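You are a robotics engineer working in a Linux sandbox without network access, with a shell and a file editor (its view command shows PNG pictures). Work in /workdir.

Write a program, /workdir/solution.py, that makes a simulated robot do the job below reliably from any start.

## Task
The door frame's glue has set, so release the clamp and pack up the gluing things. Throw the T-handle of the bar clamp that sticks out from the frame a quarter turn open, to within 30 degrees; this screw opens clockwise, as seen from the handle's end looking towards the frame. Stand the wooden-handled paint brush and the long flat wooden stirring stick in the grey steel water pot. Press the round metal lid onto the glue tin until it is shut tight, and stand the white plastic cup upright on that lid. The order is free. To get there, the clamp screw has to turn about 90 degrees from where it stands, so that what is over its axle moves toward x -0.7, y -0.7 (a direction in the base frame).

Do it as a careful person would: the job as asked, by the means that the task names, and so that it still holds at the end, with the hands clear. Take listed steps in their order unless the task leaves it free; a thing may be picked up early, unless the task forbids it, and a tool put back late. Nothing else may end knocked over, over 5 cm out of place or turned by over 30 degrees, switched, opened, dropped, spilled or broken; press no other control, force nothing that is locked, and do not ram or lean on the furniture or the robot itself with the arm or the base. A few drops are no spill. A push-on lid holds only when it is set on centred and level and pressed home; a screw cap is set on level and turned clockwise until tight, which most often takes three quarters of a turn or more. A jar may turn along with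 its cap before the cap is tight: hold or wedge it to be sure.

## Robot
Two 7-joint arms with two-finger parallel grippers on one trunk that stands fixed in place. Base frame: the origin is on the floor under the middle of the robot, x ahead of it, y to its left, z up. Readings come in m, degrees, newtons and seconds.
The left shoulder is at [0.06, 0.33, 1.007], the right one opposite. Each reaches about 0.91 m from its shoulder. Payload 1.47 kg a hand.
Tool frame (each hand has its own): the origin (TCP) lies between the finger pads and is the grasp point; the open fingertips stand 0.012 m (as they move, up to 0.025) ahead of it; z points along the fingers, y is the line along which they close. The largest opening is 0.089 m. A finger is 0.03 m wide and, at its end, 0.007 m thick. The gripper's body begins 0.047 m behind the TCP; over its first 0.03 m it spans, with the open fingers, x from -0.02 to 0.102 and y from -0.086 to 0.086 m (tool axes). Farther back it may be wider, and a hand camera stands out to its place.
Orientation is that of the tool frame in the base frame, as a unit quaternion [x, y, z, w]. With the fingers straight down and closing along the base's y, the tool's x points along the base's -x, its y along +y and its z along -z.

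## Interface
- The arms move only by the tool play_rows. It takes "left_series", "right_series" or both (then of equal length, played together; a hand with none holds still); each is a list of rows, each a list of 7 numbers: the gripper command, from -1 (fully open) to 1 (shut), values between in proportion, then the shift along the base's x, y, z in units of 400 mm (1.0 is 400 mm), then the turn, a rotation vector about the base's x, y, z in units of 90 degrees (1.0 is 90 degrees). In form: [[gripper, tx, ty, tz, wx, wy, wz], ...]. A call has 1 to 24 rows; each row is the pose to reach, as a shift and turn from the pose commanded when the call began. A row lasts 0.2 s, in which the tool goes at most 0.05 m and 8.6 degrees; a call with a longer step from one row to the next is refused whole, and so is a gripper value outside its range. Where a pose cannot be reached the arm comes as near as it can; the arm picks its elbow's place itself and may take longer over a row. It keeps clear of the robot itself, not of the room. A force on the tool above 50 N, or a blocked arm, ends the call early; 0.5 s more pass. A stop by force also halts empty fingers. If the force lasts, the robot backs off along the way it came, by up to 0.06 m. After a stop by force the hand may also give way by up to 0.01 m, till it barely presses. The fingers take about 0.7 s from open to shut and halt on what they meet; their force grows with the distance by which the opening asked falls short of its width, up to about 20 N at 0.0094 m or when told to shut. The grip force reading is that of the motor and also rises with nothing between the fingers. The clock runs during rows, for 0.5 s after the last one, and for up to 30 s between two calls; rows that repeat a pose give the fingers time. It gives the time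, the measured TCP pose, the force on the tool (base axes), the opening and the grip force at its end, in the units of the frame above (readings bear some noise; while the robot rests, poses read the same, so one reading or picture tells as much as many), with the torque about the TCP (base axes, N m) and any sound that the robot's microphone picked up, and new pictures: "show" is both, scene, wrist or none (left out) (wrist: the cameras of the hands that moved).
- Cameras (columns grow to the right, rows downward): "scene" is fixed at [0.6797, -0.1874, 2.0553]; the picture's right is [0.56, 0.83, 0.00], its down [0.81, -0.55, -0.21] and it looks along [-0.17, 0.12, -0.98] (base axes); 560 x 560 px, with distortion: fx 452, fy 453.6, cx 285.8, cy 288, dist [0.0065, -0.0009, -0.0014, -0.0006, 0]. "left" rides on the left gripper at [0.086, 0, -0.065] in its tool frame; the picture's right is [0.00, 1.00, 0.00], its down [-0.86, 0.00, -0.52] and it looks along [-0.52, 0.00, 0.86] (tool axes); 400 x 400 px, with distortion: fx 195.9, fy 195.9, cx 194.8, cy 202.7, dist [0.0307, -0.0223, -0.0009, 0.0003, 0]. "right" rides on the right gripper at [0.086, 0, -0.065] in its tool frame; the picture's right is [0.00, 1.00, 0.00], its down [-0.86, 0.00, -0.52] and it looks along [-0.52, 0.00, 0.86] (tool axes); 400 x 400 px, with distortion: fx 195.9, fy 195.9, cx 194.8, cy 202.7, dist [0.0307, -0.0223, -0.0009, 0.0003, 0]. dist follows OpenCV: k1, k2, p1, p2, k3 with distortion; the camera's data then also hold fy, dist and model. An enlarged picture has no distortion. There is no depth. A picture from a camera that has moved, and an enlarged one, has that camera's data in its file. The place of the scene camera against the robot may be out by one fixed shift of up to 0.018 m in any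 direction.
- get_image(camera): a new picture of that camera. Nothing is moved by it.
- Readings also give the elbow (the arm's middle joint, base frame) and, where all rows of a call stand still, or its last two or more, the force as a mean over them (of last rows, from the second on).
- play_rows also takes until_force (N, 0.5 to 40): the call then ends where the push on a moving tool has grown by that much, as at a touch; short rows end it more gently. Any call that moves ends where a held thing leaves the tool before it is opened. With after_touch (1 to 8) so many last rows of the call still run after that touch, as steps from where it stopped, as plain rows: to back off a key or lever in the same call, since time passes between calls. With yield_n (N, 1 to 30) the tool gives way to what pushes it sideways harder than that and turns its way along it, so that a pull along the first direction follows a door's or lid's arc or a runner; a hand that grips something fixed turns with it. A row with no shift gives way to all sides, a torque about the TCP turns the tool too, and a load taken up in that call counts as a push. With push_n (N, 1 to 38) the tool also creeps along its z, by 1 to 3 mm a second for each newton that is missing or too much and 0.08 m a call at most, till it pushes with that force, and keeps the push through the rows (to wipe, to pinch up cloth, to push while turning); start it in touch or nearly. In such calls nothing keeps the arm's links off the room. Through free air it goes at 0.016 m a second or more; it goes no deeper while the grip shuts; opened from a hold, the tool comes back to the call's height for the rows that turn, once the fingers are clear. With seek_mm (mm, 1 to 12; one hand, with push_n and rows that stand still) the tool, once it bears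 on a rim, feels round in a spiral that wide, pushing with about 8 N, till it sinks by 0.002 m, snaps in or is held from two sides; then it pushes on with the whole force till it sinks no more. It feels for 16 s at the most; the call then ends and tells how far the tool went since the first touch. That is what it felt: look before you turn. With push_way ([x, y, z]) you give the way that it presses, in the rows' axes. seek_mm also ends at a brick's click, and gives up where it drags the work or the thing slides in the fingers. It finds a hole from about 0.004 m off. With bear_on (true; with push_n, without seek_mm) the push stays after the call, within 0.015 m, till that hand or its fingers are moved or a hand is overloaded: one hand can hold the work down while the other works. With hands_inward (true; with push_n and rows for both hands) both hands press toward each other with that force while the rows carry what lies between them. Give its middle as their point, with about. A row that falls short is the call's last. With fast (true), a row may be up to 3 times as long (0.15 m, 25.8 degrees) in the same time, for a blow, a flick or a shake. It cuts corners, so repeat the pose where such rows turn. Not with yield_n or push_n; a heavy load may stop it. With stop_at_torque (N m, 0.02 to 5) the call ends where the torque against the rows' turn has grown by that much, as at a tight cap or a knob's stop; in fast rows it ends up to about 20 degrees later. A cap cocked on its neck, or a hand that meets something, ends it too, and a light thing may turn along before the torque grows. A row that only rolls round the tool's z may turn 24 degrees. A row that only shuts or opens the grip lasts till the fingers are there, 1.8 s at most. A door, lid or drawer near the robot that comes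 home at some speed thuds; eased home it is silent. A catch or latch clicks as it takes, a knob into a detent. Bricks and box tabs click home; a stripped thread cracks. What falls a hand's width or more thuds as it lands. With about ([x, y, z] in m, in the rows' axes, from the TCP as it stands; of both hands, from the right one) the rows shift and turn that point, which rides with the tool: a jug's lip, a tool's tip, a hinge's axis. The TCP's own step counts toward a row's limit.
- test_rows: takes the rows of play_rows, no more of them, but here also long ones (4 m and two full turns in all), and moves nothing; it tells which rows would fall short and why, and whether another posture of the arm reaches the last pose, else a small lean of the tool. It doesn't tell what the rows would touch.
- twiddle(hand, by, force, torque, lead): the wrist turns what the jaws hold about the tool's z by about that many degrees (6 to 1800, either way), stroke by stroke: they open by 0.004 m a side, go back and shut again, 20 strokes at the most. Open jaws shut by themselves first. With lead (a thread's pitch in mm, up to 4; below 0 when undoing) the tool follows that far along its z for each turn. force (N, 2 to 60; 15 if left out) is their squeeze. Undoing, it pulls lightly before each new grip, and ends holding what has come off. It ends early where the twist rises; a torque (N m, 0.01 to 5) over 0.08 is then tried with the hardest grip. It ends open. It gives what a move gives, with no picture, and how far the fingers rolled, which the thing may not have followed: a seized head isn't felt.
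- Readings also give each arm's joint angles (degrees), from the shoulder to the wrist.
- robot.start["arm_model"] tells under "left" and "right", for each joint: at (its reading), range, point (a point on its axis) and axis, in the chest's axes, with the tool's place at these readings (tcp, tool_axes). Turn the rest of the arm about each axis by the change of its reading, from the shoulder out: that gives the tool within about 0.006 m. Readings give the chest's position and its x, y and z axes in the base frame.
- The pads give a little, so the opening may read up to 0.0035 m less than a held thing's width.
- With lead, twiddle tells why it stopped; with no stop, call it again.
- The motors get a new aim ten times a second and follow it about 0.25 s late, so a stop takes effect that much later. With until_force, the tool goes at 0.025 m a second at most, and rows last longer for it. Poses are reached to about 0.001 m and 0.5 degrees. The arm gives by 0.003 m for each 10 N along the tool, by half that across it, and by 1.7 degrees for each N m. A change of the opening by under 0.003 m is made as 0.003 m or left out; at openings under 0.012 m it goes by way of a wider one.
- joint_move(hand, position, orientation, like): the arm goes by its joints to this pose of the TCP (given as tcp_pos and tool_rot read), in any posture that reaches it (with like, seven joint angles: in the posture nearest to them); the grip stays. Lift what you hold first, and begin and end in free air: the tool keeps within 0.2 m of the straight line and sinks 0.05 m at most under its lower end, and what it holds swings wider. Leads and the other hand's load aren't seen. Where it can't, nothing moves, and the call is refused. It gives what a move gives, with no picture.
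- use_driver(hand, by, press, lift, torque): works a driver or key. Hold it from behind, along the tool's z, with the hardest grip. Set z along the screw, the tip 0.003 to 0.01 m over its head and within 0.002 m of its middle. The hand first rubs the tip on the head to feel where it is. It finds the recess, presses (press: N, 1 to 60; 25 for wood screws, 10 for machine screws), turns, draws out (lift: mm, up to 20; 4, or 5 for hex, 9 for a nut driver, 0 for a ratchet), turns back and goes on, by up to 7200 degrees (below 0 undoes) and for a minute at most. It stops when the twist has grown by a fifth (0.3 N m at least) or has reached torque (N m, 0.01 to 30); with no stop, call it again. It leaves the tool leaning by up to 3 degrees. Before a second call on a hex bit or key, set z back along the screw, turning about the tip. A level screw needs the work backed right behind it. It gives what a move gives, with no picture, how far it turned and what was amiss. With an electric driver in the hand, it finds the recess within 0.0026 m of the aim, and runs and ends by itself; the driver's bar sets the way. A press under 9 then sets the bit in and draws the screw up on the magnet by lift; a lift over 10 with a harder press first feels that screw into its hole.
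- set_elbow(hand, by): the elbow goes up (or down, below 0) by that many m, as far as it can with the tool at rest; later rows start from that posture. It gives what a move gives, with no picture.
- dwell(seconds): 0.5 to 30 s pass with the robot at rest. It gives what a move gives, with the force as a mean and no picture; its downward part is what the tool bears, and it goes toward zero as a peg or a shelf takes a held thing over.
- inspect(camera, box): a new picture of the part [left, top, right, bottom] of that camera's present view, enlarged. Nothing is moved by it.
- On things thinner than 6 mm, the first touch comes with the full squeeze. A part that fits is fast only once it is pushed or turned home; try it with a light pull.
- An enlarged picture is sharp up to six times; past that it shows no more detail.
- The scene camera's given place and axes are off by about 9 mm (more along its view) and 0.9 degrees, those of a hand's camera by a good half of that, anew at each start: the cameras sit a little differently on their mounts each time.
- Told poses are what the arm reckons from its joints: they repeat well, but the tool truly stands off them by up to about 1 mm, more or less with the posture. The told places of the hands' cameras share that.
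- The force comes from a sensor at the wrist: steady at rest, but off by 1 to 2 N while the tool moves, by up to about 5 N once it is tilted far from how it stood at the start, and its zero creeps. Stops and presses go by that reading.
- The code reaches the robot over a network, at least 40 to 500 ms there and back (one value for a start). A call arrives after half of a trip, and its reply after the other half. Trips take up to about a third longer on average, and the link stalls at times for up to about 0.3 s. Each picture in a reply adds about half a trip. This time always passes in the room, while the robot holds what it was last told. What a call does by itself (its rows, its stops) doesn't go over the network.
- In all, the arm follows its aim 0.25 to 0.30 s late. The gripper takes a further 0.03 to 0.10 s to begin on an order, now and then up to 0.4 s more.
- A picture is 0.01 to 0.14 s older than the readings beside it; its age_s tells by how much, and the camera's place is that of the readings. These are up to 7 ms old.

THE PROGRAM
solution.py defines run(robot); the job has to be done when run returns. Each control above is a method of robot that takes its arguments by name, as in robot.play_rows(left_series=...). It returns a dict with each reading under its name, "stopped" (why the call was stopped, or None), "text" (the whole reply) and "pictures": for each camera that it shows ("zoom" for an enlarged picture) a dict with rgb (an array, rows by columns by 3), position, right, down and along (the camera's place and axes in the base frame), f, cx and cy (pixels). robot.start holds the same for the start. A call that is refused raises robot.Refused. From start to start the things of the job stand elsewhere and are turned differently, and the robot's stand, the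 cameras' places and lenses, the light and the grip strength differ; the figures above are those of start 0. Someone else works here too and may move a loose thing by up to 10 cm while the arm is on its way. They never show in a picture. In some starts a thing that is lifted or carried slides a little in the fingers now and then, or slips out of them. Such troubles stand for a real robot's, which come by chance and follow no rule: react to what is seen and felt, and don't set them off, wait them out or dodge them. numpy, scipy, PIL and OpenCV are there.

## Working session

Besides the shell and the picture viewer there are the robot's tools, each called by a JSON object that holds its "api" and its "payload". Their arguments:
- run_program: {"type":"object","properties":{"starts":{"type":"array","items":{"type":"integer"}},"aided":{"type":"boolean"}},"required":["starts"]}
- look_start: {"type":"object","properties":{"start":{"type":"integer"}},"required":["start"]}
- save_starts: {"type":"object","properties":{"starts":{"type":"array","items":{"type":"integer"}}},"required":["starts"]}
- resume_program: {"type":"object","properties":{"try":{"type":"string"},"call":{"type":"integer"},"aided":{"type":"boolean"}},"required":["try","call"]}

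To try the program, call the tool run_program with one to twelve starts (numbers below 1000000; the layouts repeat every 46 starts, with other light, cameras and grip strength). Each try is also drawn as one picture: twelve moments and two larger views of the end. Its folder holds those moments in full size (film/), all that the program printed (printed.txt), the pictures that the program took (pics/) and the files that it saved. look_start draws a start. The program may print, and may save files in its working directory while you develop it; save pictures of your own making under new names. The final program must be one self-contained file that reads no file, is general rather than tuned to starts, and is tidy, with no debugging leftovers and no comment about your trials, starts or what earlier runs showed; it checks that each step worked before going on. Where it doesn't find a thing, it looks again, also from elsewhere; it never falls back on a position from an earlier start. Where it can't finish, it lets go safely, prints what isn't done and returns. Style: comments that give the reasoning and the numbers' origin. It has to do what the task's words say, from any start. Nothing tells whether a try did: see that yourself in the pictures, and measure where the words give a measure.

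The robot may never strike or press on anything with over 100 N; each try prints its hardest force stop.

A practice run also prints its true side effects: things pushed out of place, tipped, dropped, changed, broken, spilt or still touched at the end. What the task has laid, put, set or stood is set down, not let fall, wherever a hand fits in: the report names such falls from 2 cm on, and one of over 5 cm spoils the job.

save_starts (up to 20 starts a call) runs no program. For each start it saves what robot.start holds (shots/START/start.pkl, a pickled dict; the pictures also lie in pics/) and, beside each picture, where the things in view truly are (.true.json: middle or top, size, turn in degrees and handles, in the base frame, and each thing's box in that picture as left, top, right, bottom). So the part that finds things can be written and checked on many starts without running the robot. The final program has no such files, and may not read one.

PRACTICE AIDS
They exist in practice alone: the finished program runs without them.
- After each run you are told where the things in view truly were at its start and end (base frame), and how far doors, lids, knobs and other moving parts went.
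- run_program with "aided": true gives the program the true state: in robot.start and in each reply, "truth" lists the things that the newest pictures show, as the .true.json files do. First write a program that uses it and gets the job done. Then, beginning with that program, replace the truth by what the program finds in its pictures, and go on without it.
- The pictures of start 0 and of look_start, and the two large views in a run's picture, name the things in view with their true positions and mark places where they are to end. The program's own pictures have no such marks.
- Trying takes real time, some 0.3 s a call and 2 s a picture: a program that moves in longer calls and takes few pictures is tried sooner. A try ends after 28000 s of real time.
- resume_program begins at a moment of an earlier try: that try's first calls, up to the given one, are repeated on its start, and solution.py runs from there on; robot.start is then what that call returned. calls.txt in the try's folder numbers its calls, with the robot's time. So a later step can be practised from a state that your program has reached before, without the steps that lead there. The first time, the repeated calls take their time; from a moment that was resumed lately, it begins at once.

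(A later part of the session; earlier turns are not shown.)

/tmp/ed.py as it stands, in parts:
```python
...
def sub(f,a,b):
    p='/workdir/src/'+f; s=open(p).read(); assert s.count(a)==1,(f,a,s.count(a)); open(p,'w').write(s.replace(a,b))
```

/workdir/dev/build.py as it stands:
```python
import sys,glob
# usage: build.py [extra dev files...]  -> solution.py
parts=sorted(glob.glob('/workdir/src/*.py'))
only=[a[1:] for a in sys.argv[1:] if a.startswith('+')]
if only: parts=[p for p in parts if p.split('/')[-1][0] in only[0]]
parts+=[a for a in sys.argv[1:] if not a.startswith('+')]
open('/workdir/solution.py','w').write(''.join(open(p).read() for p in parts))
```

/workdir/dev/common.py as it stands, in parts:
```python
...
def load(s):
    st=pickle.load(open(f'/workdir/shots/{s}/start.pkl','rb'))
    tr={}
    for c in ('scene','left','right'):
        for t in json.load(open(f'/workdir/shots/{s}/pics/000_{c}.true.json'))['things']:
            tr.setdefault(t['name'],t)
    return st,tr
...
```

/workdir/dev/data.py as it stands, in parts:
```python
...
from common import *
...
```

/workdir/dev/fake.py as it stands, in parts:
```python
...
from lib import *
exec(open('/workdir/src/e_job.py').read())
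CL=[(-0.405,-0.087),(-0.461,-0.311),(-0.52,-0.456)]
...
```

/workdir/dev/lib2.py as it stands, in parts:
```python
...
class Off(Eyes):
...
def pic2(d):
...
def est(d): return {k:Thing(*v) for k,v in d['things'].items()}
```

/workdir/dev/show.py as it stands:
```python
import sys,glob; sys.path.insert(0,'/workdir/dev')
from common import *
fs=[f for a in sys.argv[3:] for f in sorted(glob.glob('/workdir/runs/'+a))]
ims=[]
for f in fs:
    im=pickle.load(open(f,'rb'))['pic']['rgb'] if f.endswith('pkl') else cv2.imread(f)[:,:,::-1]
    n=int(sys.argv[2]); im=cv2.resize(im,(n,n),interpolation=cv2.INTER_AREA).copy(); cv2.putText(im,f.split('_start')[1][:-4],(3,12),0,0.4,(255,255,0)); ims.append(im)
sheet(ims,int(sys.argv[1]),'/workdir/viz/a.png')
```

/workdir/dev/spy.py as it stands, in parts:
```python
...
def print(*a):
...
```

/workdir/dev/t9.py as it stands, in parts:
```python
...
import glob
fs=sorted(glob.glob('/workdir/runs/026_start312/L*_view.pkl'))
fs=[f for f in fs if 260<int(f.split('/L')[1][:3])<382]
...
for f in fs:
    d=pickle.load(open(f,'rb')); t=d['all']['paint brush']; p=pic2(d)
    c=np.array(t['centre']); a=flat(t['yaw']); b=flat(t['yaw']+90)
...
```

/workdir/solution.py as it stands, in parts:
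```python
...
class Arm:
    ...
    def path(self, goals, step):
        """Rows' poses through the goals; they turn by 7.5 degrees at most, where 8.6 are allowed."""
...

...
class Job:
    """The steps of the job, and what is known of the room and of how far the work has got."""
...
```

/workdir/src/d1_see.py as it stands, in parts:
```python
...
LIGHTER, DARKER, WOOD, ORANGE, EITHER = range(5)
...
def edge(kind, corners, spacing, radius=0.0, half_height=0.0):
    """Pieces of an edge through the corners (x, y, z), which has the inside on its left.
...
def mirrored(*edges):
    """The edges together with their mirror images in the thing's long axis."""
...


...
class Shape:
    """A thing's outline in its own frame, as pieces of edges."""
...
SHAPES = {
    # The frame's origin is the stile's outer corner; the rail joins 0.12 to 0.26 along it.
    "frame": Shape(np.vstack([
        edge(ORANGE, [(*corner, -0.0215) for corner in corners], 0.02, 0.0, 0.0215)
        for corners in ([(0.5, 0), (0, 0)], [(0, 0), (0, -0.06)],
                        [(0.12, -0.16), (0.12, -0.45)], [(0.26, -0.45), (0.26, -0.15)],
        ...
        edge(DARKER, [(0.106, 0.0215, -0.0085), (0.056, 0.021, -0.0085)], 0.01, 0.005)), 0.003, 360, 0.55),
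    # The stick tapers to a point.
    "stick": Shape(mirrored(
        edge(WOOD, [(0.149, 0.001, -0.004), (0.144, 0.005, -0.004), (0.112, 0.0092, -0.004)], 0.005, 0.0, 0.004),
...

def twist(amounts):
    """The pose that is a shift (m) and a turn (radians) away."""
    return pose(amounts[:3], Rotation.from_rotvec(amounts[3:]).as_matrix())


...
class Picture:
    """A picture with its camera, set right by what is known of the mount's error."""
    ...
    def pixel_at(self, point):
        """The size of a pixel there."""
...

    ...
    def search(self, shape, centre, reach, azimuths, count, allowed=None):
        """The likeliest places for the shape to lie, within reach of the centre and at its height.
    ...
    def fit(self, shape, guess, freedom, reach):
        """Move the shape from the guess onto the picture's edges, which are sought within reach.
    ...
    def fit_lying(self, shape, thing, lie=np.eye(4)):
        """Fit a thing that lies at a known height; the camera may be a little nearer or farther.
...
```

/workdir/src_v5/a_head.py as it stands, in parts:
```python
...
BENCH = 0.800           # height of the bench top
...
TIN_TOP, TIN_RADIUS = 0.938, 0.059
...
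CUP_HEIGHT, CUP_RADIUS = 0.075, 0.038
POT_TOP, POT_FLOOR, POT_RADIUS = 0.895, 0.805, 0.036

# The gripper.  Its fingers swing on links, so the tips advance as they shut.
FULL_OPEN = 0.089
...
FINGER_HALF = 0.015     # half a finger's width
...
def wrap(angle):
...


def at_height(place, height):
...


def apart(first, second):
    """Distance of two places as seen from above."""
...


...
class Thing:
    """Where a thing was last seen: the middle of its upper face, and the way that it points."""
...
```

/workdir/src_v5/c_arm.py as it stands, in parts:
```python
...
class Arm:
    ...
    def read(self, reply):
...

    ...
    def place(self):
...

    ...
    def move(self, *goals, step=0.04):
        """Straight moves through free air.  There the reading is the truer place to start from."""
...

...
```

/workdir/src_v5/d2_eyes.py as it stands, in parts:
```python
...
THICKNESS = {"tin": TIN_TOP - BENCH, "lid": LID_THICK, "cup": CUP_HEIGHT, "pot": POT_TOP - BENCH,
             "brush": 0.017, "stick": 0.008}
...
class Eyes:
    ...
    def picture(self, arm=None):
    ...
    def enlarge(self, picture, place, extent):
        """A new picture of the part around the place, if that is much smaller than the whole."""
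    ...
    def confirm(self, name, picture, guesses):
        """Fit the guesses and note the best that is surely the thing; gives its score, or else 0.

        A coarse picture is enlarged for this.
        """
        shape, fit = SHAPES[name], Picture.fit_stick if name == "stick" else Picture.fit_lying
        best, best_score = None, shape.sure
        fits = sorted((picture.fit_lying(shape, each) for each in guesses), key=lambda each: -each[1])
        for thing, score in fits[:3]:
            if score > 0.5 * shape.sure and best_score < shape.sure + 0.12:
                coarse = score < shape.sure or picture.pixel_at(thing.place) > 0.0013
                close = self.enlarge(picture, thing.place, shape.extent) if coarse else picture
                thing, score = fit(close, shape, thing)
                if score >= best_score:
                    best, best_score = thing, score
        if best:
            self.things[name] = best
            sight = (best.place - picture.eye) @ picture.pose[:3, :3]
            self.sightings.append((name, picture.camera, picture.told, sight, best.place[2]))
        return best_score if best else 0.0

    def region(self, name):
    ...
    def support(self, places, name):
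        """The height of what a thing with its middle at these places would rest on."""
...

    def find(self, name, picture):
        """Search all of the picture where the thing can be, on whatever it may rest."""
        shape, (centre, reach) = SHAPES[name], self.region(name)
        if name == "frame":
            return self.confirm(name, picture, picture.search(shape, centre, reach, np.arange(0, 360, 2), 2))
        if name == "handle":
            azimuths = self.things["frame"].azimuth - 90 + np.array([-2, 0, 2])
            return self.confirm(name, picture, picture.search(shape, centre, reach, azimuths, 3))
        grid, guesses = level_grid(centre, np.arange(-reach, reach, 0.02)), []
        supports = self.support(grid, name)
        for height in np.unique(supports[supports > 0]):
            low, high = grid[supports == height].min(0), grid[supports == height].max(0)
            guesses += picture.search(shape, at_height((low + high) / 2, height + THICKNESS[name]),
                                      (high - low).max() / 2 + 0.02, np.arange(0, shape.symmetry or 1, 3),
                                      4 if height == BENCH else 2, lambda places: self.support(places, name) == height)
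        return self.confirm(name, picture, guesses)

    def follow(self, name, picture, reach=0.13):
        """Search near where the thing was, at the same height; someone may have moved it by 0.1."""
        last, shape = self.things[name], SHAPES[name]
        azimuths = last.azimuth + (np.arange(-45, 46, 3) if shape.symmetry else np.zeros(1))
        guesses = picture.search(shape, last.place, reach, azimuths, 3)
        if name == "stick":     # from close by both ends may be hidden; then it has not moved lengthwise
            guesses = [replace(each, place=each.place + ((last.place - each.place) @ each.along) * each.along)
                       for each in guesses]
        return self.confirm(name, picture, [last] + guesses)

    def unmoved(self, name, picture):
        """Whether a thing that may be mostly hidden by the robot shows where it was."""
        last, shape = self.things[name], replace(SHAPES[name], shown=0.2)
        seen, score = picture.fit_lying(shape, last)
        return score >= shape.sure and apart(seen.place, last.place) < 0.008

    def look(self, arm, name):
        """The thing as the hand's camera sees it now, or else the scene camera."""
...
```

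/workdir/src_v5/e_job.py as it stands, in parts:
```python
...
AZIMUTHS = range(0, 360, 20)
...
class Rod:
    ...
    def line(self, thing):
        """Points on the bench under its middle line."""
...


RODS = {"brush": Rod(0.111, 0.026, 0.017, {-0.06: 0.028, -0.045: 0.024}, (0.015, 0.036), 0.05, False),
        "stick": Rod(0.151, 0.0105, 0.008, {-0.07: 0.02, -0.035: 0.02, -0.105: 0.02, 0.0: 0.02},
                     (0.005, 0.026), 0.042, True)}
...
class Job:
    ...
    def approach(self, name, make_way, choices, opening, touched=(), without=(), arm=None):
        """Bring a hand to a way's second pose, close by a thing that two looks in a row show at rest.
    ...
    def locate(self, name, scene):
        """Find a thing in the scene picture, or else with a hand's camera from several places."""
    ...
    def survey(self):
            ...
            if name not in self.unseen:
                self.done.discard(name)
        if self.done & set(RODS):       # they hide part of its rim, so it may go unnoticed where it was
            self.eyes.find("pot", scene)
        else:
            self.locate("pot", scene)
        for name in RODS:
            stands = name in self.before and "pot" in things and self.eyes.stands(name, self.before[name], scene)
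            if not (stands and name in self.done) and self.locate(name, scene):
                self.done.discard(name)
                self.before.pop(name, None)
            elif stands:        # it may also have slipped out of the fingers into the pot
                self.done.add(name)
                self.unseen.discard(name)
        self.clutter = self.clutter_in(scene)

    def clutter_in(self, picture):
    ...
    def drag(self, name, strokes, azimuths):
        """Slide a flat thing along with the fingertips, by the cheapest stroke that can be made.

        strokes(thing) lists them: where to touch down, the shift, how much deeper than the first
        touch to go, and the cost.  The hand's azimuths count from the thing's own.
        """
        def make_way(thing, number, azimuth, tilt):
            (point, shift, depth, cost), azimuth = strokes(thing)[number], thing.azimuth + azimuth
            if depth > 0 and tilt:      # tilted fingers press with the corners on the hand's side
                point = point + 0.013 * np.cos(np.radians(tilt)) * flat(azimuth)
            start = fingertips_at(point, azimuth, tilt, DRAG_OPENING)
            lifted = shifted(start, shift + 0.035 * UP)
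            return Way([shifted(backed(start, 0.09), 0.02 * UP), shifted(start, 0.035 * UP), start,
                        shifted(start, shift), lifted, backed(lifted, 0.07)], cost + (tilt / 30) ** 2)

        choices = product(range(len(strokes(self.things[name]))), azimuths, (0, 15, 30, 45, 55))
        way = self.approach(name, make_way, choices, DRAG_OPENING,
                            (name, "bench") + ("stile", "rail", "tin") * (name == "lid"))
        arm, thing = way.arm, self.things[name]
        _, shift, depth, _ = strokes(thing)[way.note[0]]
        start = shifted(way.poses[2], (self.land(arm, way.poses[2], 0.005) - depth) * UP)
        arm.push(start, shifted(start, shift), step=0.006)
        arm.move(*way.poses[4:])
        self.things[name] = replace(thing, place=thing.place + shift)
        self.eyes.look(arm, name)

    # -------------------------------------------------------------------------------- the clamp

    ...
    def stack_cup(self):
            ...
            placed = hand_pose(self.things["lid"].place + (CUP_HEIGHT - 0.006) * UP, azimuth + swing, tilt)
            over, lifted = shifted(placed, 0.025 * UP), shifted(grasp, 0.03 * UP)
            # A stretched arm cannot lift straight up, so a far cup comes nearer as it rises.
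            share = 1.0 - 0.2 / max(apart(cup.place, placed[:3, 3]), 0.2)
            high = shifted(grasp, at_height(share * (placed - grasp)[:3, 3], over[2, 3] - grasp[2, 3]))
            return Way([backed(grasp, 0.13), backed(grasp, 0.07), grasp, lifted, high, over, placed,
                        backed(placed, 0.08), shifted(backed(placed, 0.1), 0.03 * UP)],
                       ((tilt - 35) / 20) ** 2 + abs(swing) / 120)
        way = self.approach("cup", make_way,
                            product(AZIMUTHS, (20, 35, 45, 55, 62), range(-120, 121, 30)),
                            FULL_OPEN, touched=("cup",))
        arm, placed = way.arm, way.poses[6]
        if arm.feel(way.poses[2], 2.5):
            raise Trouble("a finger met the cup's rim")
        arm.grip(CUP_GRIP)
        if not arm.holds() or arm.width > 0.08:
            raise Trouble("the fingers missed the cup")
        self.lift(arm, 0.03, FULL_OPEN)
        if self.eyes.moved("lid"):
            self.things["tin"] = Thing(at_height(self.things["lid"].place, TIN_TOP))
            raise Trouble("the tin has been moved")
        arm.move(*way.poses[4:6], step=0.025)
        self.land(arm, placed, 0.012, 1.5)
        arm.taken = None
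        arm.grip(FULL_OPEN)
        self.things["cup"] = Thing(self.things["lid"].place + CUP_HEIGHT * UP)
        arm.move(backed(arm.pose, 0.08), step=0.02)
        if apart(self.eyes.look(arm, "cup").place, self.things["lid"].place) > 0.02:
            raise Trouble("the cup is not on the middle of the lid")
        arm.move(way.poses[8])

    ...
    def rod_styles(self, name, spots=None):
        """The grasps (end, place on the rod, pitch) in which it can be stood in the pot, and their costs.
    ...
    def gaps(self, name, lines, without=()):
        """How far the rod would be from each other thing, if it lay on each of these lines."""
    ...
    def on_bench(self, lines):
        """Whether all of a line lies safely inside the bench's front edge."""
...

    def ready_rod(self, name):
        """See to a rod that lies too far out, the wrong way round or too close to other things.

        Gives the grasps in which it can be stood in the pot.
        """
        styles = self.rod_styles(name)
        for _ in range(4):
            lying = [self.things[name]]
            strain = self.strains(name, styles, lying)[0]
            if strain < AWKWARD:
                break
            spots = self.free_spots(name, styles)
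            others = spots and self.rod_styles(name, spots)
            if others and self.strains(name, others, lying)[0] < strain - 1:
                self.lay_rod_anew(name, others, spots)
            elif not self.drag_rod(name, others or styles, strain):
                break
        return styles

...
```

View /workdir/viz/a.png

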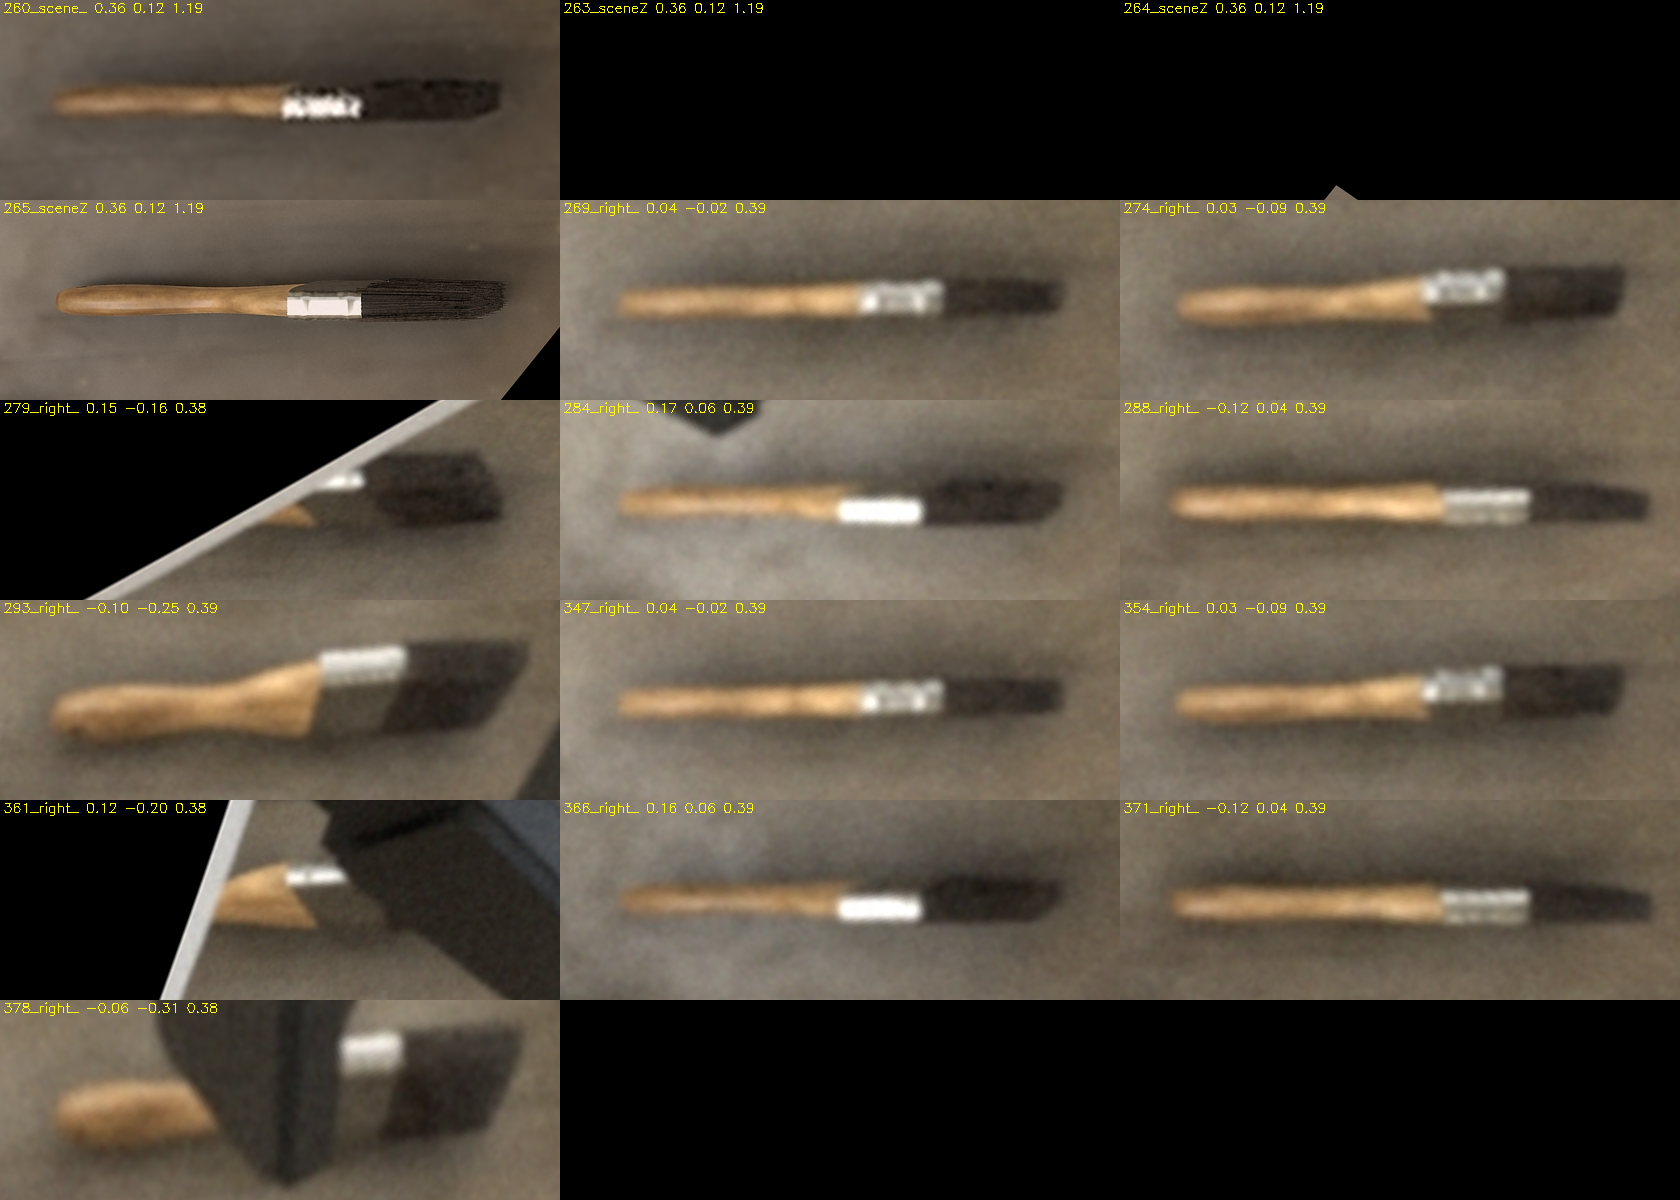

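```bash
cd /workdir; grep -n "" runs/026_start312/log.txt | sed -n '62,95p' | cut -c1-230; cat runs/026_start312/printed.txt | head -20
```

```text
62:    begin side  right (0, 340, 0) 0.32 off 2
63:    #119 right lid err 0.9 -0.1 0.0 az 0.0 s 0.85
64:    #121 right lid err 1.0 -0.1 0.0 az 0.0 s 0.89
65:  #125(124) MOVED tin lid [ 0.457 -0.146  0.941] -> [ 0.486 -0.166  0.94 ] rel [0.009 0.003 0.029] -> [0.005 0.001 0.029] tilt 0 yaw 45.0 w 0.0207
66:    #127 right lid err 0.5 -0.5 2.0 az 0.0 s 0.72
67:    begin side  right (340,) 0.02 off 4
68:    #130 right lid err 0.7 -0.6 2.0 az 0.0 s 0.75
69:    #132 right lid err 1.1 -1.1 2.0 az 0.0 s 0.74
70:  #143 play_rows ['heard: snap']
71:    #151 scene cup err -0.3 0.1 0.0 az 0.0 s 0.81
72:    #152 scene lid err -0.2 -0.4 0.0 az 0.0 s 0.86
73:    #153 scene pot err -0.2 -0.4 0.0 az 0.0 s 0.88
74:    #154 scene brush err -0.4 0.3 0.0 az -0.1 s 0.89
75:    #155 scene stick err 0.3 0.5 0.0 az -0.4 s 0.95
76:survey ['handle', 'lid'] []
77:    begin side  right (20, 35, 0) 0.93 off 1
78:    #160 right cup err -0.2 0.8 0.0 az 0.0 s 0.54
79:    #162 right cup err -0.5 0.5 0.0 az 0.0 s 0.57
80:    #176 right cup not seen
81:    #177 scene cup not seen
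82:cup: the cup is not where it was
83:    #183 scene cup err -0.2 0.3 0.0 az 0.0 s 0.81
84:    #185 scene pot err -0.3 -0.4 0.0 az 0.0 s 0.87
85:    #186 scene brush err -0.4 0.2 0.0 az -0.2 s 0.88
86:    #187 scene stick err 0.6 0.6 0.0 az -0.4 s 0.93
87:survey ['handle', 'lid'] []
88:    begin side  right (20, 35, 0) 0.82 off 1
89:    #191 right cup err -0.7 0.9 0.0 az 0.0 s 0.55
90:    #195 right cup not seen
91:    #197 scene cup err 0.0 0.6 0.0 az 0.0 s 0.79
92:    #211 right cup not seen
93:    #213 scene cup err 0.6 -0.3 0.0 az 0.0 s 0.81
94:    #219 scene cup err 0.5 -0.4 0.0 az 0.0 s 0.80
95:    #221 scene pot err -0.2 -0.4 0.0 az 0.0 s 0.87
cup: the cup is not where it was
brush: right arm: stopped in row 8 (right hand): the held thing left the tool; the commanded pose is now the m
brush: no way to stand the brush in the pot
brush: no way to stand the brush in the pot
brush: no way to stand the brush in the pot
brush: no way to stand the brush in the pot
brush: no way to stand the brush in the pot
Not done: stand the brush in the pot.
```

```bash
cd /workdir; cat > /tmp/e1.py <<'E'
exec(open('/tmp/ed.py').read())
sub('a_head.py','''POT_TOP, POT_FLOOR, POT_RADIUS = 0.895, 0.805, 0.036
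''','''POT_TOP, POT_FLOOR, POT_RADIUS = 0.895, 0.805, 0.036
ON_EDGE = BENCH + 0.05  # the top of a brush that has fallen so as to stand on its narrow side
''')
sub('d1_see.py','''    # The stick tapers to a point.
''','''    # On its narrow side the brush is 15 mm thick, and slopes by 6 degrees to rest on its handle's end.
    "brush on edge": Shape(mirrored(
        *(edge(kind, [(x, 0, 0.108 * x - 0.026) for x in ends], 0.006, 0.0075, half_height)
          for kind, ends, half_height in (
              (DARKER, (0.104, 0.056), 0.019), (WOOD, (0.015, 0.003), 0.017), (WOOD, (0.003, -0.015), 0.011),
              (WOOD, (-0.015, -0.06), 0.005), (WOOD, (-0.06, -0.102), 0.008))),
        edge(WOOD, [(-0.103, 0.004, -0.037), (-0.103, 0, -0.037)], 0.001, 0.006),
        edge(ORANGE, [(0.013, 0, 0.0), (0.013, 0.005, 0.0)], 0.001),
        edge(DARKER, [(0.05, 0.005, 0.004), (0.05, 0, 0.004)], 0.001)), 0.003, 360, 0.65),
    # The stick tapers to a point.
''')
sub('d1_see.py','''def twist(amounts):''','''def on_edge(name, thing):
    return name == "brush" and abs(thing.place[2] - ON_EDGE) < 0.001


def shape_of(name, thing):
    return SHAPES["brush on edge" if on_edge(name, thing) else name]


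def twist(amounts):''')
sub('d2_eyes.py','''        shape, fit = SHAPES[name], Picture.fit_stick if name == "stick" else Picture.fit_lying
        best, best_score = None, shape.sure
        fits = sorted((picture.fit_lying(shape, each) for each in guesses), key=lambda each: -each[1])
        for thing, score in fits[:3]:
            if score > 0.5 * shape.sure and best_score < shape.sure + 0.12:
                coarse = score < shape.sure or picture.pixel_at(thing.place) > 0.0013
                close = self.enlarge(picture, thing.place, shape.extent) if coarse else picture
                thing, score = fit(close, shape, thing)
                if score >= best_score:
                    best, best_score = thing, score
''','''        best, best_score, fit = None, 0.0, Picture.fit_stick if name == "stick" else Picture.fit_lying
        fits = sorted((picture.fit_lying(shape_of(name, each), each) for each in guesses), key=lambda each: -each[1])
        for thing, score in fits[:3]:
            shape = shape_of(name, thing)
            if score > 0.5 * shape.sure and best_score < shape.sure + 0.12:
                coarse = score < shape.sure or picture.pixel_at(thing.place) > 0.0013
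                close = self.enlarge(picture, thing.place, shape.extent) if coarse else picture
                thing, score = fit(close, shape, thing)
                if score >= max(best_score, shape.sure):
                    best, best_score = thing, score
''')
sub('d2_eyes.py','''        return best_score if best else 0.0
''','''        return best_score
''')
sub('d2_eyes.py','''lambda places: self.support(places, name) == height)
        return self.confirm(name, picture, guesses)
''','''lambda places: self.support(places, name) == height)
        score = self.confirm(name, picture, guesses)
        if name == "brush" and score < 0.7:     # lying flat and in plain view it scores more
            guesses += picture.search(SHAPES["brush on edge"], at_height(centre, ON_EDGE), reach,
                                      np.arange(0, 360, 3), 4)
            score = self.confirm(name, picture, guesses)
        return score
''')
sub('d2_eyes.py','''        last, shape = self.things[name], SHAPES[name]
        azimuths''','''        last, shape = self.things[name], shape_of(name, self.things[name])
        azimuths''')
sub('d2_eyes.py','''replace(SHAPES[name], shown=0.2)''','''replace(shape_of(name, self.things[name]), shown=0.2)''')
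E
python3 /tmp/e1.py; cd dev; cat > t10.py <<'E'
from lib2 import *
import glob
def one(f):
    d=pickle.load(open(f,'rb')); t=d['all']['paint brush']; p=pic2(d)
    e=Off(); e.things.update(est(d)); e.things.pop('brush',None)
    t0=time.time(); s=e.find('brush',p); th=e.things.get('brush')
    sh=SHAPES['brush on edge']; tr=Thing(at_height(t['centre'],ON_EDGE),t['yaw']); th2,s2=p.fit_lying(sh,tr)
    return '%s %.2f %s | at truth %.2f %s %.1f  %.1fs'%(f.split('/L')[1][:22],s,th and (((th.place-tr.place)*1000).round(1),round(wrap(th.azimuth-t['yaw']),1)),s2,((th2.place-tr.place)*1000).round(1),th2.azimuth-tr.azimuth,time.time()-t0)
fs=sorted(glob.glob('/workdir/runs/026_start312/L*_view.pkl')+glob.glob('/workdir/runs/026_start312/L*_survey.pkl')+glob.glob('/workdir/runs/026_start312/L265*.pkl'))
fs=[f for f in fs if 259<int(f.split('/L')[1][:3])<390]
print('\n'.join(Pool(8).map(one,fs)))
E
python3 t10.py
```

```text
260_scene_picture_surv 0.94 (array([-3.2, -2.6,  0. ]), np.float64(0.9)) | at truth 0.95 [-3.2 -2.6  0. ] 0.8  6.5s
265_sceneZ_enlarge_con 0.00 None | at truth 0.63 [-3.  -1.2  0. ] 0.2  6.3s
269_right_picture_view 0.92 (array([-1.1, -1.1,  0. ]), np.float64(0.6)) | at truth 0.92 [-1.1 -1.2  0. ] 0.6  5.1s
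274_right_picture_view 0.90 (array([-1.1, -0.9,  0. ]), np.float64(0.6)) | at truth 0.90 [-1.1 -0.9  0. ] 0.6  6.5s
279_right_picture_view 0.00 None | at truth 0.50 [-0.3  0.1  0. ] 0.2  5.9s
284_right_picture_view 0.79 (array([-1.7, -2.2,  0. ]), np.float64(0.9)) | at truth 0.78 [-1.6 -2.2  0. ] 0.9  6.5s
288_right_picture_view 0.88 (array([-0.3, -1.6,  0. ]), np.float64(0.9)) | at truth 0.88 [-0.3 -1.7  0. ] 0.9  4.2s
293_right_picture_view 0.91 (array([-1.1, -1.3,  0. ]), np.float64(0.2)) | at truth 0.91 [-1.  -1.3  0. ] 0.2  6.0s
337_scene_picture_surv 0.94 (array([-3.1, -2.6,  0. ]), np.float64(0.8)) | at truth 0.94 [-3.2 -2.7  0. ] 0.8  2.8s
347_right_picture_view 0.94 (array([-0.9, -1. ,  0. ]), np.float64(0.7)) | at truth 0.94 [-0.9 -1.   0. ] 0.6  5.3s
354_right_picture_view 0.90 (array([-2.3, -0.5,  0. ]), np.float64(0.6)) | at truth 0.90 [-2.5 -0.7  0. ] 0.6  4.7s
361_right_picture_view 0.00 None | at truth 0.45 [-1.5  0.   0. ] -0.2  4.5s
366_right_picture_view 0.76 (array([-2.8, -1.5,  0. ]), np.float64(0.9)) | at truth 0.76 [-2.8 -1.5  0. ] 0.9  4.6s
371_right_picture_view 0.90 (array([-0.3, -2.1,  0. ]), np.float64(0.9)) | at truth 0.89 [-0.3 -2.   0. ] 0.9  4.3s
378_right_picture_view 0.72 (array([ -6.8,  12.5, -33. ]), np.float64(5.4)) | at truth 0.88 [-1.2 -0.2  0. ] 0.0  3.6s
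386_scene_picture_surv 0.95 (array([-3.1, -2.5,  0. ]), np.float64(0.9)) | at truth 0.95 [-3.1 -2.6  0. ] 0.8  2.6s
```

```bash
cd /workdir; python3 dev/show.py 4 400 '026_start312/L160*.pkl' '026_start312/L162*.pkl' '026_start312/L174*.pkl' '026_start312/L193*.pkl'; for k in "scene brush" "right cup" "scene cup"; do echo $k; grep -h "$k err" runs/02[2-6]*/log.txt | sed 's/.* s \([0-9.]*\).*/\1/' | python3 -c "
import sys,numpy as np
a=np.array([float(x) for x in sys.stdin]); print(len(a),np.percentile(a,[0,1,5,25,50,75,100]))"; grep -c "$k not seen" runs/02[2-6]*/log.txt | grep -v ':0' | tr '\n' ' '; echo; done; grep -h -v "^brush: right arm: stopped\|^stick: right arm: stopped" runs/02[2-6]*/printed.txt | cut -c1-70 | sort | uniq -c | sort -rn
```

```text
scene brush
331 [0.69  0.763 0.8   0.84  0.87  0.88  0.93 ]
runs/024_start218/log.txt:1 runs/024_start220/log.txt:1 runs/026_start312/log.txt:7 
right cup
392 [0.53 0.54 0.57 0.63 0.73 0.76 0.9 ]
runs/022_start105/log.txt:2 runs/022_start107/log.txt:2 runs/022_start109/log.txt:2 runs/022_start111/log.txt:3 runs/022_start161/log.txt:1 runs/022_start162/log.txt:2 runs/022_start163/log.txt:2 runs/022_start167/log.txt:1 runs/022_start168/log.txt:2 runs/023_start169/log.txt:1 runs/023_start170/log.txt:1 runs/023_start171/log.txt:2 runs/023_start172/log.txt:1 runs/023_start173/log.txt:2 runs/023_start175/log.txt:3 runs/023_start177/log.txt:2 runs/023_start179/log.txt:3 runs/023_start181/log.txt:1 runs/023_start182/log.txt:1 runs/023_start183/log.txt:3 runs/024_start184/log.txt:2 runs/024_start189/log.txt:1 runs/024_start191/log.txt:3 runs/024_start192/log.txt:1 runs/024_start197/log.txt:1 runs/024_start204/log.txt:1 runs/024_start206/log.txt:3 runs/024_start216/log.txt:1 runs/024_start218/log.txt:2 runs/024_start220/log.txt:2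 runs/024_start224/log.txt:1 runs/024_start229/log.txt:2 runs/025_start189/log.txt:1 runs/025_start206/log.txt:2 runs/025_start237/log.txt:2 runs/025_start238/log.txt:1 runs/025_start239/log.txt:1 runs/025_start242/log.txt:2 runs/025_start250/log.txt:2 runs/025_start254/log.txt:2 runs/025_start264/log.txt:2 runs/025_start270/log.txt:1 runs/026_start264/log.txt:1 runs/026_start278/log.txt:3 runs/026_start280/log.txt:2 runs/026_start289/log.txt:2 runs/026_start292/log.txt:1 runs/026_start296/log.txt:1 runs/026_start301/log.txt:2 runs/026_start308/log.txt:1 runs/026_start312/log.txt:4 runs/026_start320/log.txt:1 
scene cup
469 [0.62 0.68 0.7  0.75 0.79 0.81 0.91]
runs/022_start107/log.txt:1 runs/023_start179/log.txt:1 runs/026_start312/log.txt:1 
     13 brush: no way to stand the brush in the pot
      8 brush: no way within reach
      3 cup: the cup is not where it was
      3 Not done: stand the brush in the pot.
      1 stick: the stick is not where it was
      1 stick: the right arm cannot change to that posture
      1 brush: the stick has been moved
      1 brush: the brush is not where it was
      1 brush: the brush has been moved
```

View /workdir/viz/a.png

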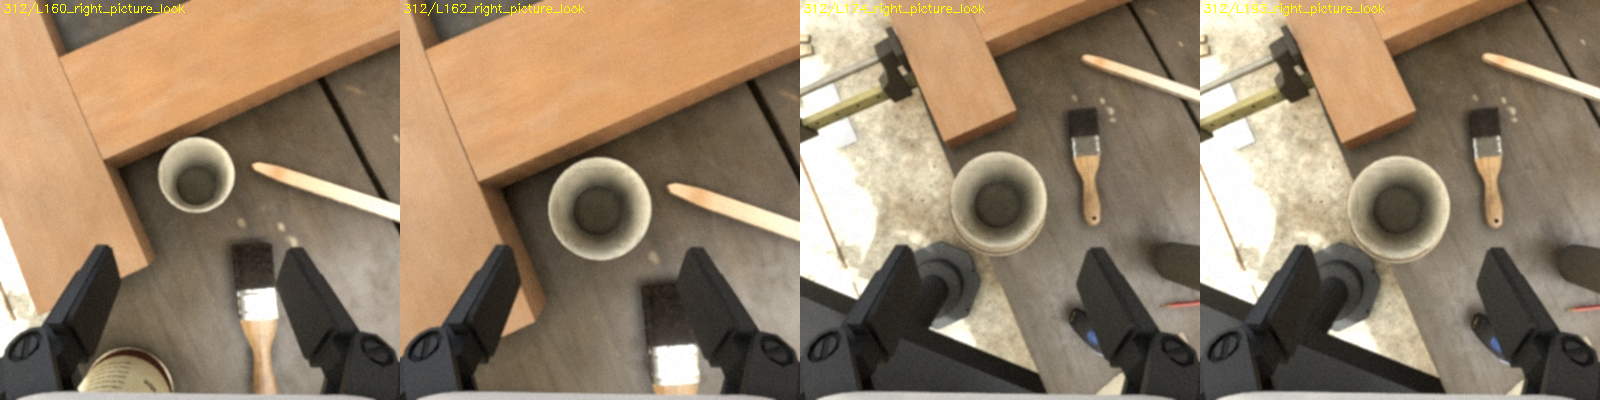

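```bash
cd /workdir; cat > /tmp/e2.py <<'E'
exec(open('/tmp/ed.py').read())
sub('d1_see.py','0.001)), 0.003, 360, 0.65),','0.001)), 0.003, 360, 0.55),')
sub('d2_eyes.py','''        if name == "brush" and score < 0.7:     # lying flat and in plain view it scores more''','''        if name == "brush" and score < 0.8:     # lying flat and in plain view it scores about 0.87''')
sub('e_job.py','''            if not (stands and name in self.done) and self.locate(name, scene):
                self.done.discard(name)
                self.before.pop(name, None)
            elif stands:        # it may also have slipped out of the fingers into the pot
                self.done.add(name)
                self.unseen.discard(name)
''','''            if not (stands and name in self.done) and self.locate(name, scene):
                self.done.discard(name)
            elif stands:        # it may also have slipped out of the fingers into the pot
                self.done.add(name)
                self.unseen.discard(name)
            if name not in self.done:       # else the other rod, once in the pot, could pass for it
                self.before.pop(name, None)
''')
sub('e_job.py','''        arm.move(*way.poses[4:])
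        self.things[name] = replace(thing, place=thing.place + shift)
        self.eyes.look(arm, name)
''','''        arm.move(*way.poses[4:])
        top = BENCH + THICKNESS[name] if on_edge(name, thing) else thing.place[2]
        self.things[name] = replace(thing, place=at_height(thing.place + shift, top))
        self.eyes.look(arm, name)
''')
sub('e_job.py','''    def ready_rod(self, name):
''','''    def lay_brush_flat(self):
        """Nudge a brush that stands on its narrow side over, toward the side that has more room.

        The fingertips pass 33 mm over the bench at the ferrule; the brush tips after 11 mm, and
        comes to lie about 34 mm aside.
        """
        def strokes(brush):
            result = []
            for side in (brush.across, -brush.across):
                fallen = RODS["brush"].line(brush) + 0.034 * side
                behind = at_height(brush.place, BENCH) + 0.03 * brush.along - (FINGER_HALF + 0.016) * side
                cost = 100 * max(0.03 - self.gaps("brush", fallen).min(), 0.0) + 5 * (not self.on_bench(fallen))
                result.append((behind, 0.034 * side, -0.033, cost))
            return result
        self.drag("brush", strokes, (-105, -90, -75, 75, 90, 105))

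    def ready_rod(self, name):
''')
sub('e_job.py','''        styles = self.rod_styles(name)
        for _ in range(4):
''','''        if on_edge(name, self.things[name]):
            self.lay_brush_flat()
        styles = self.rod_styles(name)
        for _ in range(4):
''')
sub('e_job.py','''        way = self.approach("cup", make_way,
                            product(AZIMUTHS, (20, 35, 45, 55, 62), range(-120, 121, 30)),
                            FULL_OPEN, touched=("cup",))
''','''
        def on_lid(cup):
            return cup.place[2] > TIN_TOP and apart(cup.place, self.things["lid"].place) < 0.02

        if on_lid(self.things["cup"]):
            return
        way = self.approach("cup", make_way, product(AZIMUTHS, (20, 35, 45, 55, 62), range(-120, 121, 30)),
                            FULL_OPEN, touched=("cup",))
''')
sub('e_job.py','''        if apart(self.eyes.look(arm, "cup").place, self.things["lid"].place) > 0.02:''','''        if not on_lid(self.eyes.look(arm, "cup")):''')
E
python3 /tmp/e2.py; grep -n "def sub" -A3 /tmp/ed.py >/dev/null; ls dev; cat dev/mc2.py
```

```text
all.sh
base.py
build.py
common.py
data.py
ex1.py
ex10.py
ex2.py
ex3.py
ex4.py
ex5.py
ex6.py
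ex7.py
ex8.py
ex9.py
eyes_truth.py
fake.py
lib.py
lib2.py
mc.py
mc2.py
rep.sh
show.py
spy.py
stats.py
t1.py
t10.py
t2.py
t3.py
t32.py
t4.py
t5.py
t6.py
t7.py
t8.py
t9.py
t_cal.py
t_cupv.py
t_fr.py
t_hand.py
t_kin.py
t_more.py
t_ov.py
t_prof.py
t_rest.py
t_scene.py
t_stands.py
t_w.py
trk.py
why.py
x_cup.py
"""Offline planning with a rod lying anywhere, any way round."""
from fake import *
def trial(k):
    s=k%46; rng=np.random.default_rng(k+1000); name=['brush','brush','stick'][k%3]; st,tr=load(s)
    class R: start=st; expect=0.007; swing=0
    R.tr=tr; R.edit=lambda t:None; j=FJob(R); j.log=[]; troubles=[]; j.survey(); arm=j.arms[0]; th=j.things
    th['lid']=Thing(at_height(th['tin'].place,LID_SHUT)); th['cup']=Thing(th['lid'].place+CUP_HEIGHT*UP); j.done|={'handle','lid','cup'}
    while True:
        new=Thing(at_height(j.eyes.region(name)[0]+rng.uniform(-.4,.4,3),th[name].place[2]),rng.uniform(0,360)); line=RODS[name].line(new)
        if j.gaps(name,line).min()>0.005 and j.on_bench(line) and 0.3<apart(new.place,arm.chain.shoulder)<0.86: th[name]=new; break
    info='%s r%.2f az%d gap%.0f'%(name,apart(new.place,arm.chain.shoulder),wrap(new.azimuth-bearing(new.place-arm.chain.shoulder)),1000*j.gaps(name,line).min())
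    def attempt(n,*acts):
        if len(troubles)>1: return False
        try:
            for a in acts: a()
            return True
        except Trouble as e: troubles.append(n+':'+str(e)[:30]); j.failed+=j.begun[-1:]; j.arms[0].taken=None; j.arms[0].load=NO_LOAD; return False
    j.attempt=attempt
    with contextlib.redirect_stdout(io.StringIO()): j.work()
    return '%d L%d %s %s %s %s'%(k,s,'ok' if len(j.done)==5 else 'FAIL',info,troubles[:2],' '.join(j.log).replace('r:',''))
if __name__=='__main__':
    from multiprocessing import Pool
    ks=range(int(sys.argv[1]),int(sys.argv[2])) if sys.argv[1]!='k' else [int(a) for a in sys.argv[2:]]
    with Pool(2) as p:
        for r in p.imap(trial,ks): print(r,flush=True)
```

```bash
cd /workdir; cat > dev/mkresume.py <<'E'
# usage: mkresume.py PKL done,names -> /tmp/resume.py (dev extra presetting the Job state)
import sys,pickle,numpy as np
sys.path.insert(0,'/workdir/dev')
from data import load
d=pickle.load(open(sys.argv[1],'rb')); st=load(0)[0]
def L(x): return {k:L(v) for k,v in x.items()} if isinstance(x,dict) else np.array(x).tolist()
open('/tmp/resume.py','w').write('''
_ST=%r
_TH=%r
_MO=%r
_run2=run
def run(robot):
    for k,v in _ST.items(): robot.start.setdefault(k,v)
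    _run2(robot)
_init2=Job.__init__
def _j2(s,robot):
    _init2(s,robot); s.things.update({k:Thing(np.array(p),a) for k,(p,a) in _TH.items()}); s.eyes.mounts={k:np.array(v) for k,v in _MO.items()}; s.done|=set(%r)
Job.__init__=_j2
Job.calibrate=lambda s:None
'''%({k:L(st[k]) for k in ('arm_model','chest position','chest axes')},{k:(p.tolist(),float(a)) for k,(p,a) in d['things'].items()},L(d['mounts']),sys.argv[2].split(',')))
E
python3 dev/mkresume.py runs/026_start312/L260_scene_picture_survey.pkl handle,lid,cup && python3 dev/build.py dev/spy.py /tmp/resume.py && python3 -c "import ast;ast.parse(open('solution.py').read())"; cat dev/fake.py
```

```text
"""Kinematic stand-in for the robot: checks the planning on all layouts offline."""
import sys,time,io,contextlib; sys.path.insert(0,'/workdir/dev')
from lib import *
exec(open('/workdir/src/e_job.py').read())
CL=[(-0.405,-0.087),(-0.461,-0.311),(-0.52,-0.456)]
class Eyes(Eyes):
    def picture(s,arm=None): return None
    def follow(s,*a): return True
    def find(s,*a): return True
    def moved(s,name): return False
    def calibrate(s): pass
    def look(s,arm,name):
        if name=='lid' and s.things['lid'].place[2]>0.94 and apart(s.things['lid'].place,s.things['tin'].place)<0.01: s.things['lid']=Thing(at_height(s.things['tin'].place,0.943))
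        return s.things[name]
    def bar_angle(s,arm):
        s.k=getattr(s,'k',0)+1; return 0 if s.k==1 else 90
    def in_hand(s,arm,name,held,end): return held
class FArm(Arm):
    def play(s,poses,**kw):
        s.parked=False
        for T in poses:
            q,m=s.chain.solve(s.posture[None],T[None],3,0.02); s.posture=q[0]
            if m[0]>0.003 or s.chain.leeway(q[0])<0: raise Trouble('fake: short %.3f %s'%(m[0],q[0].round()))
        s.pose=s.aim=poses[-1]; s.text='snap'; return False
    def can_go(s,g): return True
    def grip(s,o):
        s.opening=o; s.width={0.0:s.robot.expect,CUP_GRIP:0.075}.get(o,o)
    def swing(s,q,goal):
        s.robot.swing+=np.abs(q-s.posture).max(); s.posture=q; s.pose=s.aim=s.chain.forward(q)[0] if goal is None else goal; s.parked=False
Arm=FArm
class FJob(Job):
    def attempt(s,name,*actions):
        for a in actions: a()
        return True
    def survey(s):
        for arm in s.arms: s.park(arm)
        class Sc: tones_at=lambda l: l
        s.scene=Sc
        if not s.things:
            tr=s.eyes.robot.tr; s.things.update(true_things(tr)); s.eyes.robot.edit(s.things)
            fr=s.things['frame']; at=lambda a,b: fr.place+a*fr.along+b*fr.across
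            s.clutter=[Solid(at(*CL[0]),0.865,0.04),Solid(at(*CL[1]),0.81,0.007,fr.azimuth+70,(0.06,0.004)),Solid(at(*CL[2]),0.865,0.007,fr.azimuth+165,(0.06,0.035))]
    def land(s,arm,goal,slack,force=2):
        arm.move(goal); return 0.0
    def begin(s,ways,*a,**k):
        w=super().begin(ways,*a,**k)
        s._laid=w.poses[min(1,len(w.poses)-1)]
        s.log.append('%s:%.1f%s'%(w.arm.side[0],w.cost,str(tuple(round(float(x),2) if abs(x)<1 else int(x) for x in np.atleast_1d(w.note))).replace(' ','') if w.note is not None else '')); return w
    def pick_rod(s,name,st):
        s.eyes.robot.expect=0.025 if name=='brush' else 0.02; s.log.append(name); return super().pick_rod(name,st)
    def lay_rod_anew(s,name,st,spots):
        s.log.append('RELAY'); super().lay_rod_anew(name,st,spots)
        fr=s._laid@s._held; s.things[name]=Thing(at_height(fr[:3,3],s.things[name].place[2]),bearing(fr[:3,0]))
    def ways_onto_bench(s,name,held,spots):
        s._held=held; return super().ways_onto_bench(name,held,spots)
    def calibrate(s): s.log=[]
    def drag(s,name,*a):
        if name!='lid': s.log.append('DRAG-'+name)
        return super().drag(name,*a)
def fake(s,edit=lambda things:None):
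    st,tr=load(s)
    class R: start=st; expect=0.007; swing=0
    R.tr=tr; R.edit=edit; j=FJob(R); j.log=[]; t=time.time()
    try:
        with contextlib.redirect_stdout(io.StringIO()): j.work()
        res='ok' if len(j.done)==5 else 'FAIL '+str(j.done)
    except Trouble as e: res='FAIL '+str(e)
    return ' '.join([str(s),res,'%.0fs'%(time.time()-t),str(int(R.swing))]+j.log)
if __name__=='__main__':
  for s in [int(a) for a in sys.argv[1:]] or range(46): print(fake(s),flush=True)
```

{"api": "resume_program", "payload": {"try": "026_start312", "call": 259, "aided": true}}

```text
start 312: the program ran to its end; ended at 597 s after 207 calls; force stops 0; side effects: none; picture: runs/027_start312/film.png
truly, at the start (base frame, m): clamp screw middle [0.495, 0.322, 0.824], turned to -0.0 degrees (shut -5400.0, open 1980.0); paint brush middle [0.626, -0.296, 0.808], turned 25.0 degrees; brush water pot middle [0.513, -0.505, 0.847], turned -29.0 degrees; glue tin middle [0.486, -0.166, 0.869], turned -32.0 degrees; stirring stick middle [0.831, -0.366, 0.804], turned 92.0 degrees; glue cup middle [0.774, -0.154, 0.838], turned 63.0 degrees; tin lid middle [0.665, -0.085, 0.847], turned 45.0 degrees; tape measure middle [0.354, -0.396, 0.833], turned 85.0 degrees
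truly, at the end (base frame, m): clamp screw middle [0.496, 0.321, 0.824], turned to 88.4 degrees (shut -5400.0, open 1980.0); paint brush middle [0.526, -0.524, 0.908], turned 123.0 degrees; brush water pot middle [0.514, -0.506, 0.847], turned -31.0 degrees; glue tin middle [0.486, -0.166, 0.869], turned -32.0 degrees; stirring stick middle [0.554, -0.499, 0.943], turned -10.0 degrees; glue cup middle [0.486, -0.166, 0.98], turned 64.0 degrees; tin lid middle [0.486, -0.166, 0.938], turned 46.0 degrees
truly, parts that move: clamp screw turns from -5400 (shut) to 1980 (open) degrees: -0 at the start, -0 to 88.4 on the way, 88.4 at the end; clamp jaw slides from -60 (shut) to 22 (open) mm: -0 at the start, -0 to 1 on the way, 1 at the end
brush: the brush is not where it was
```

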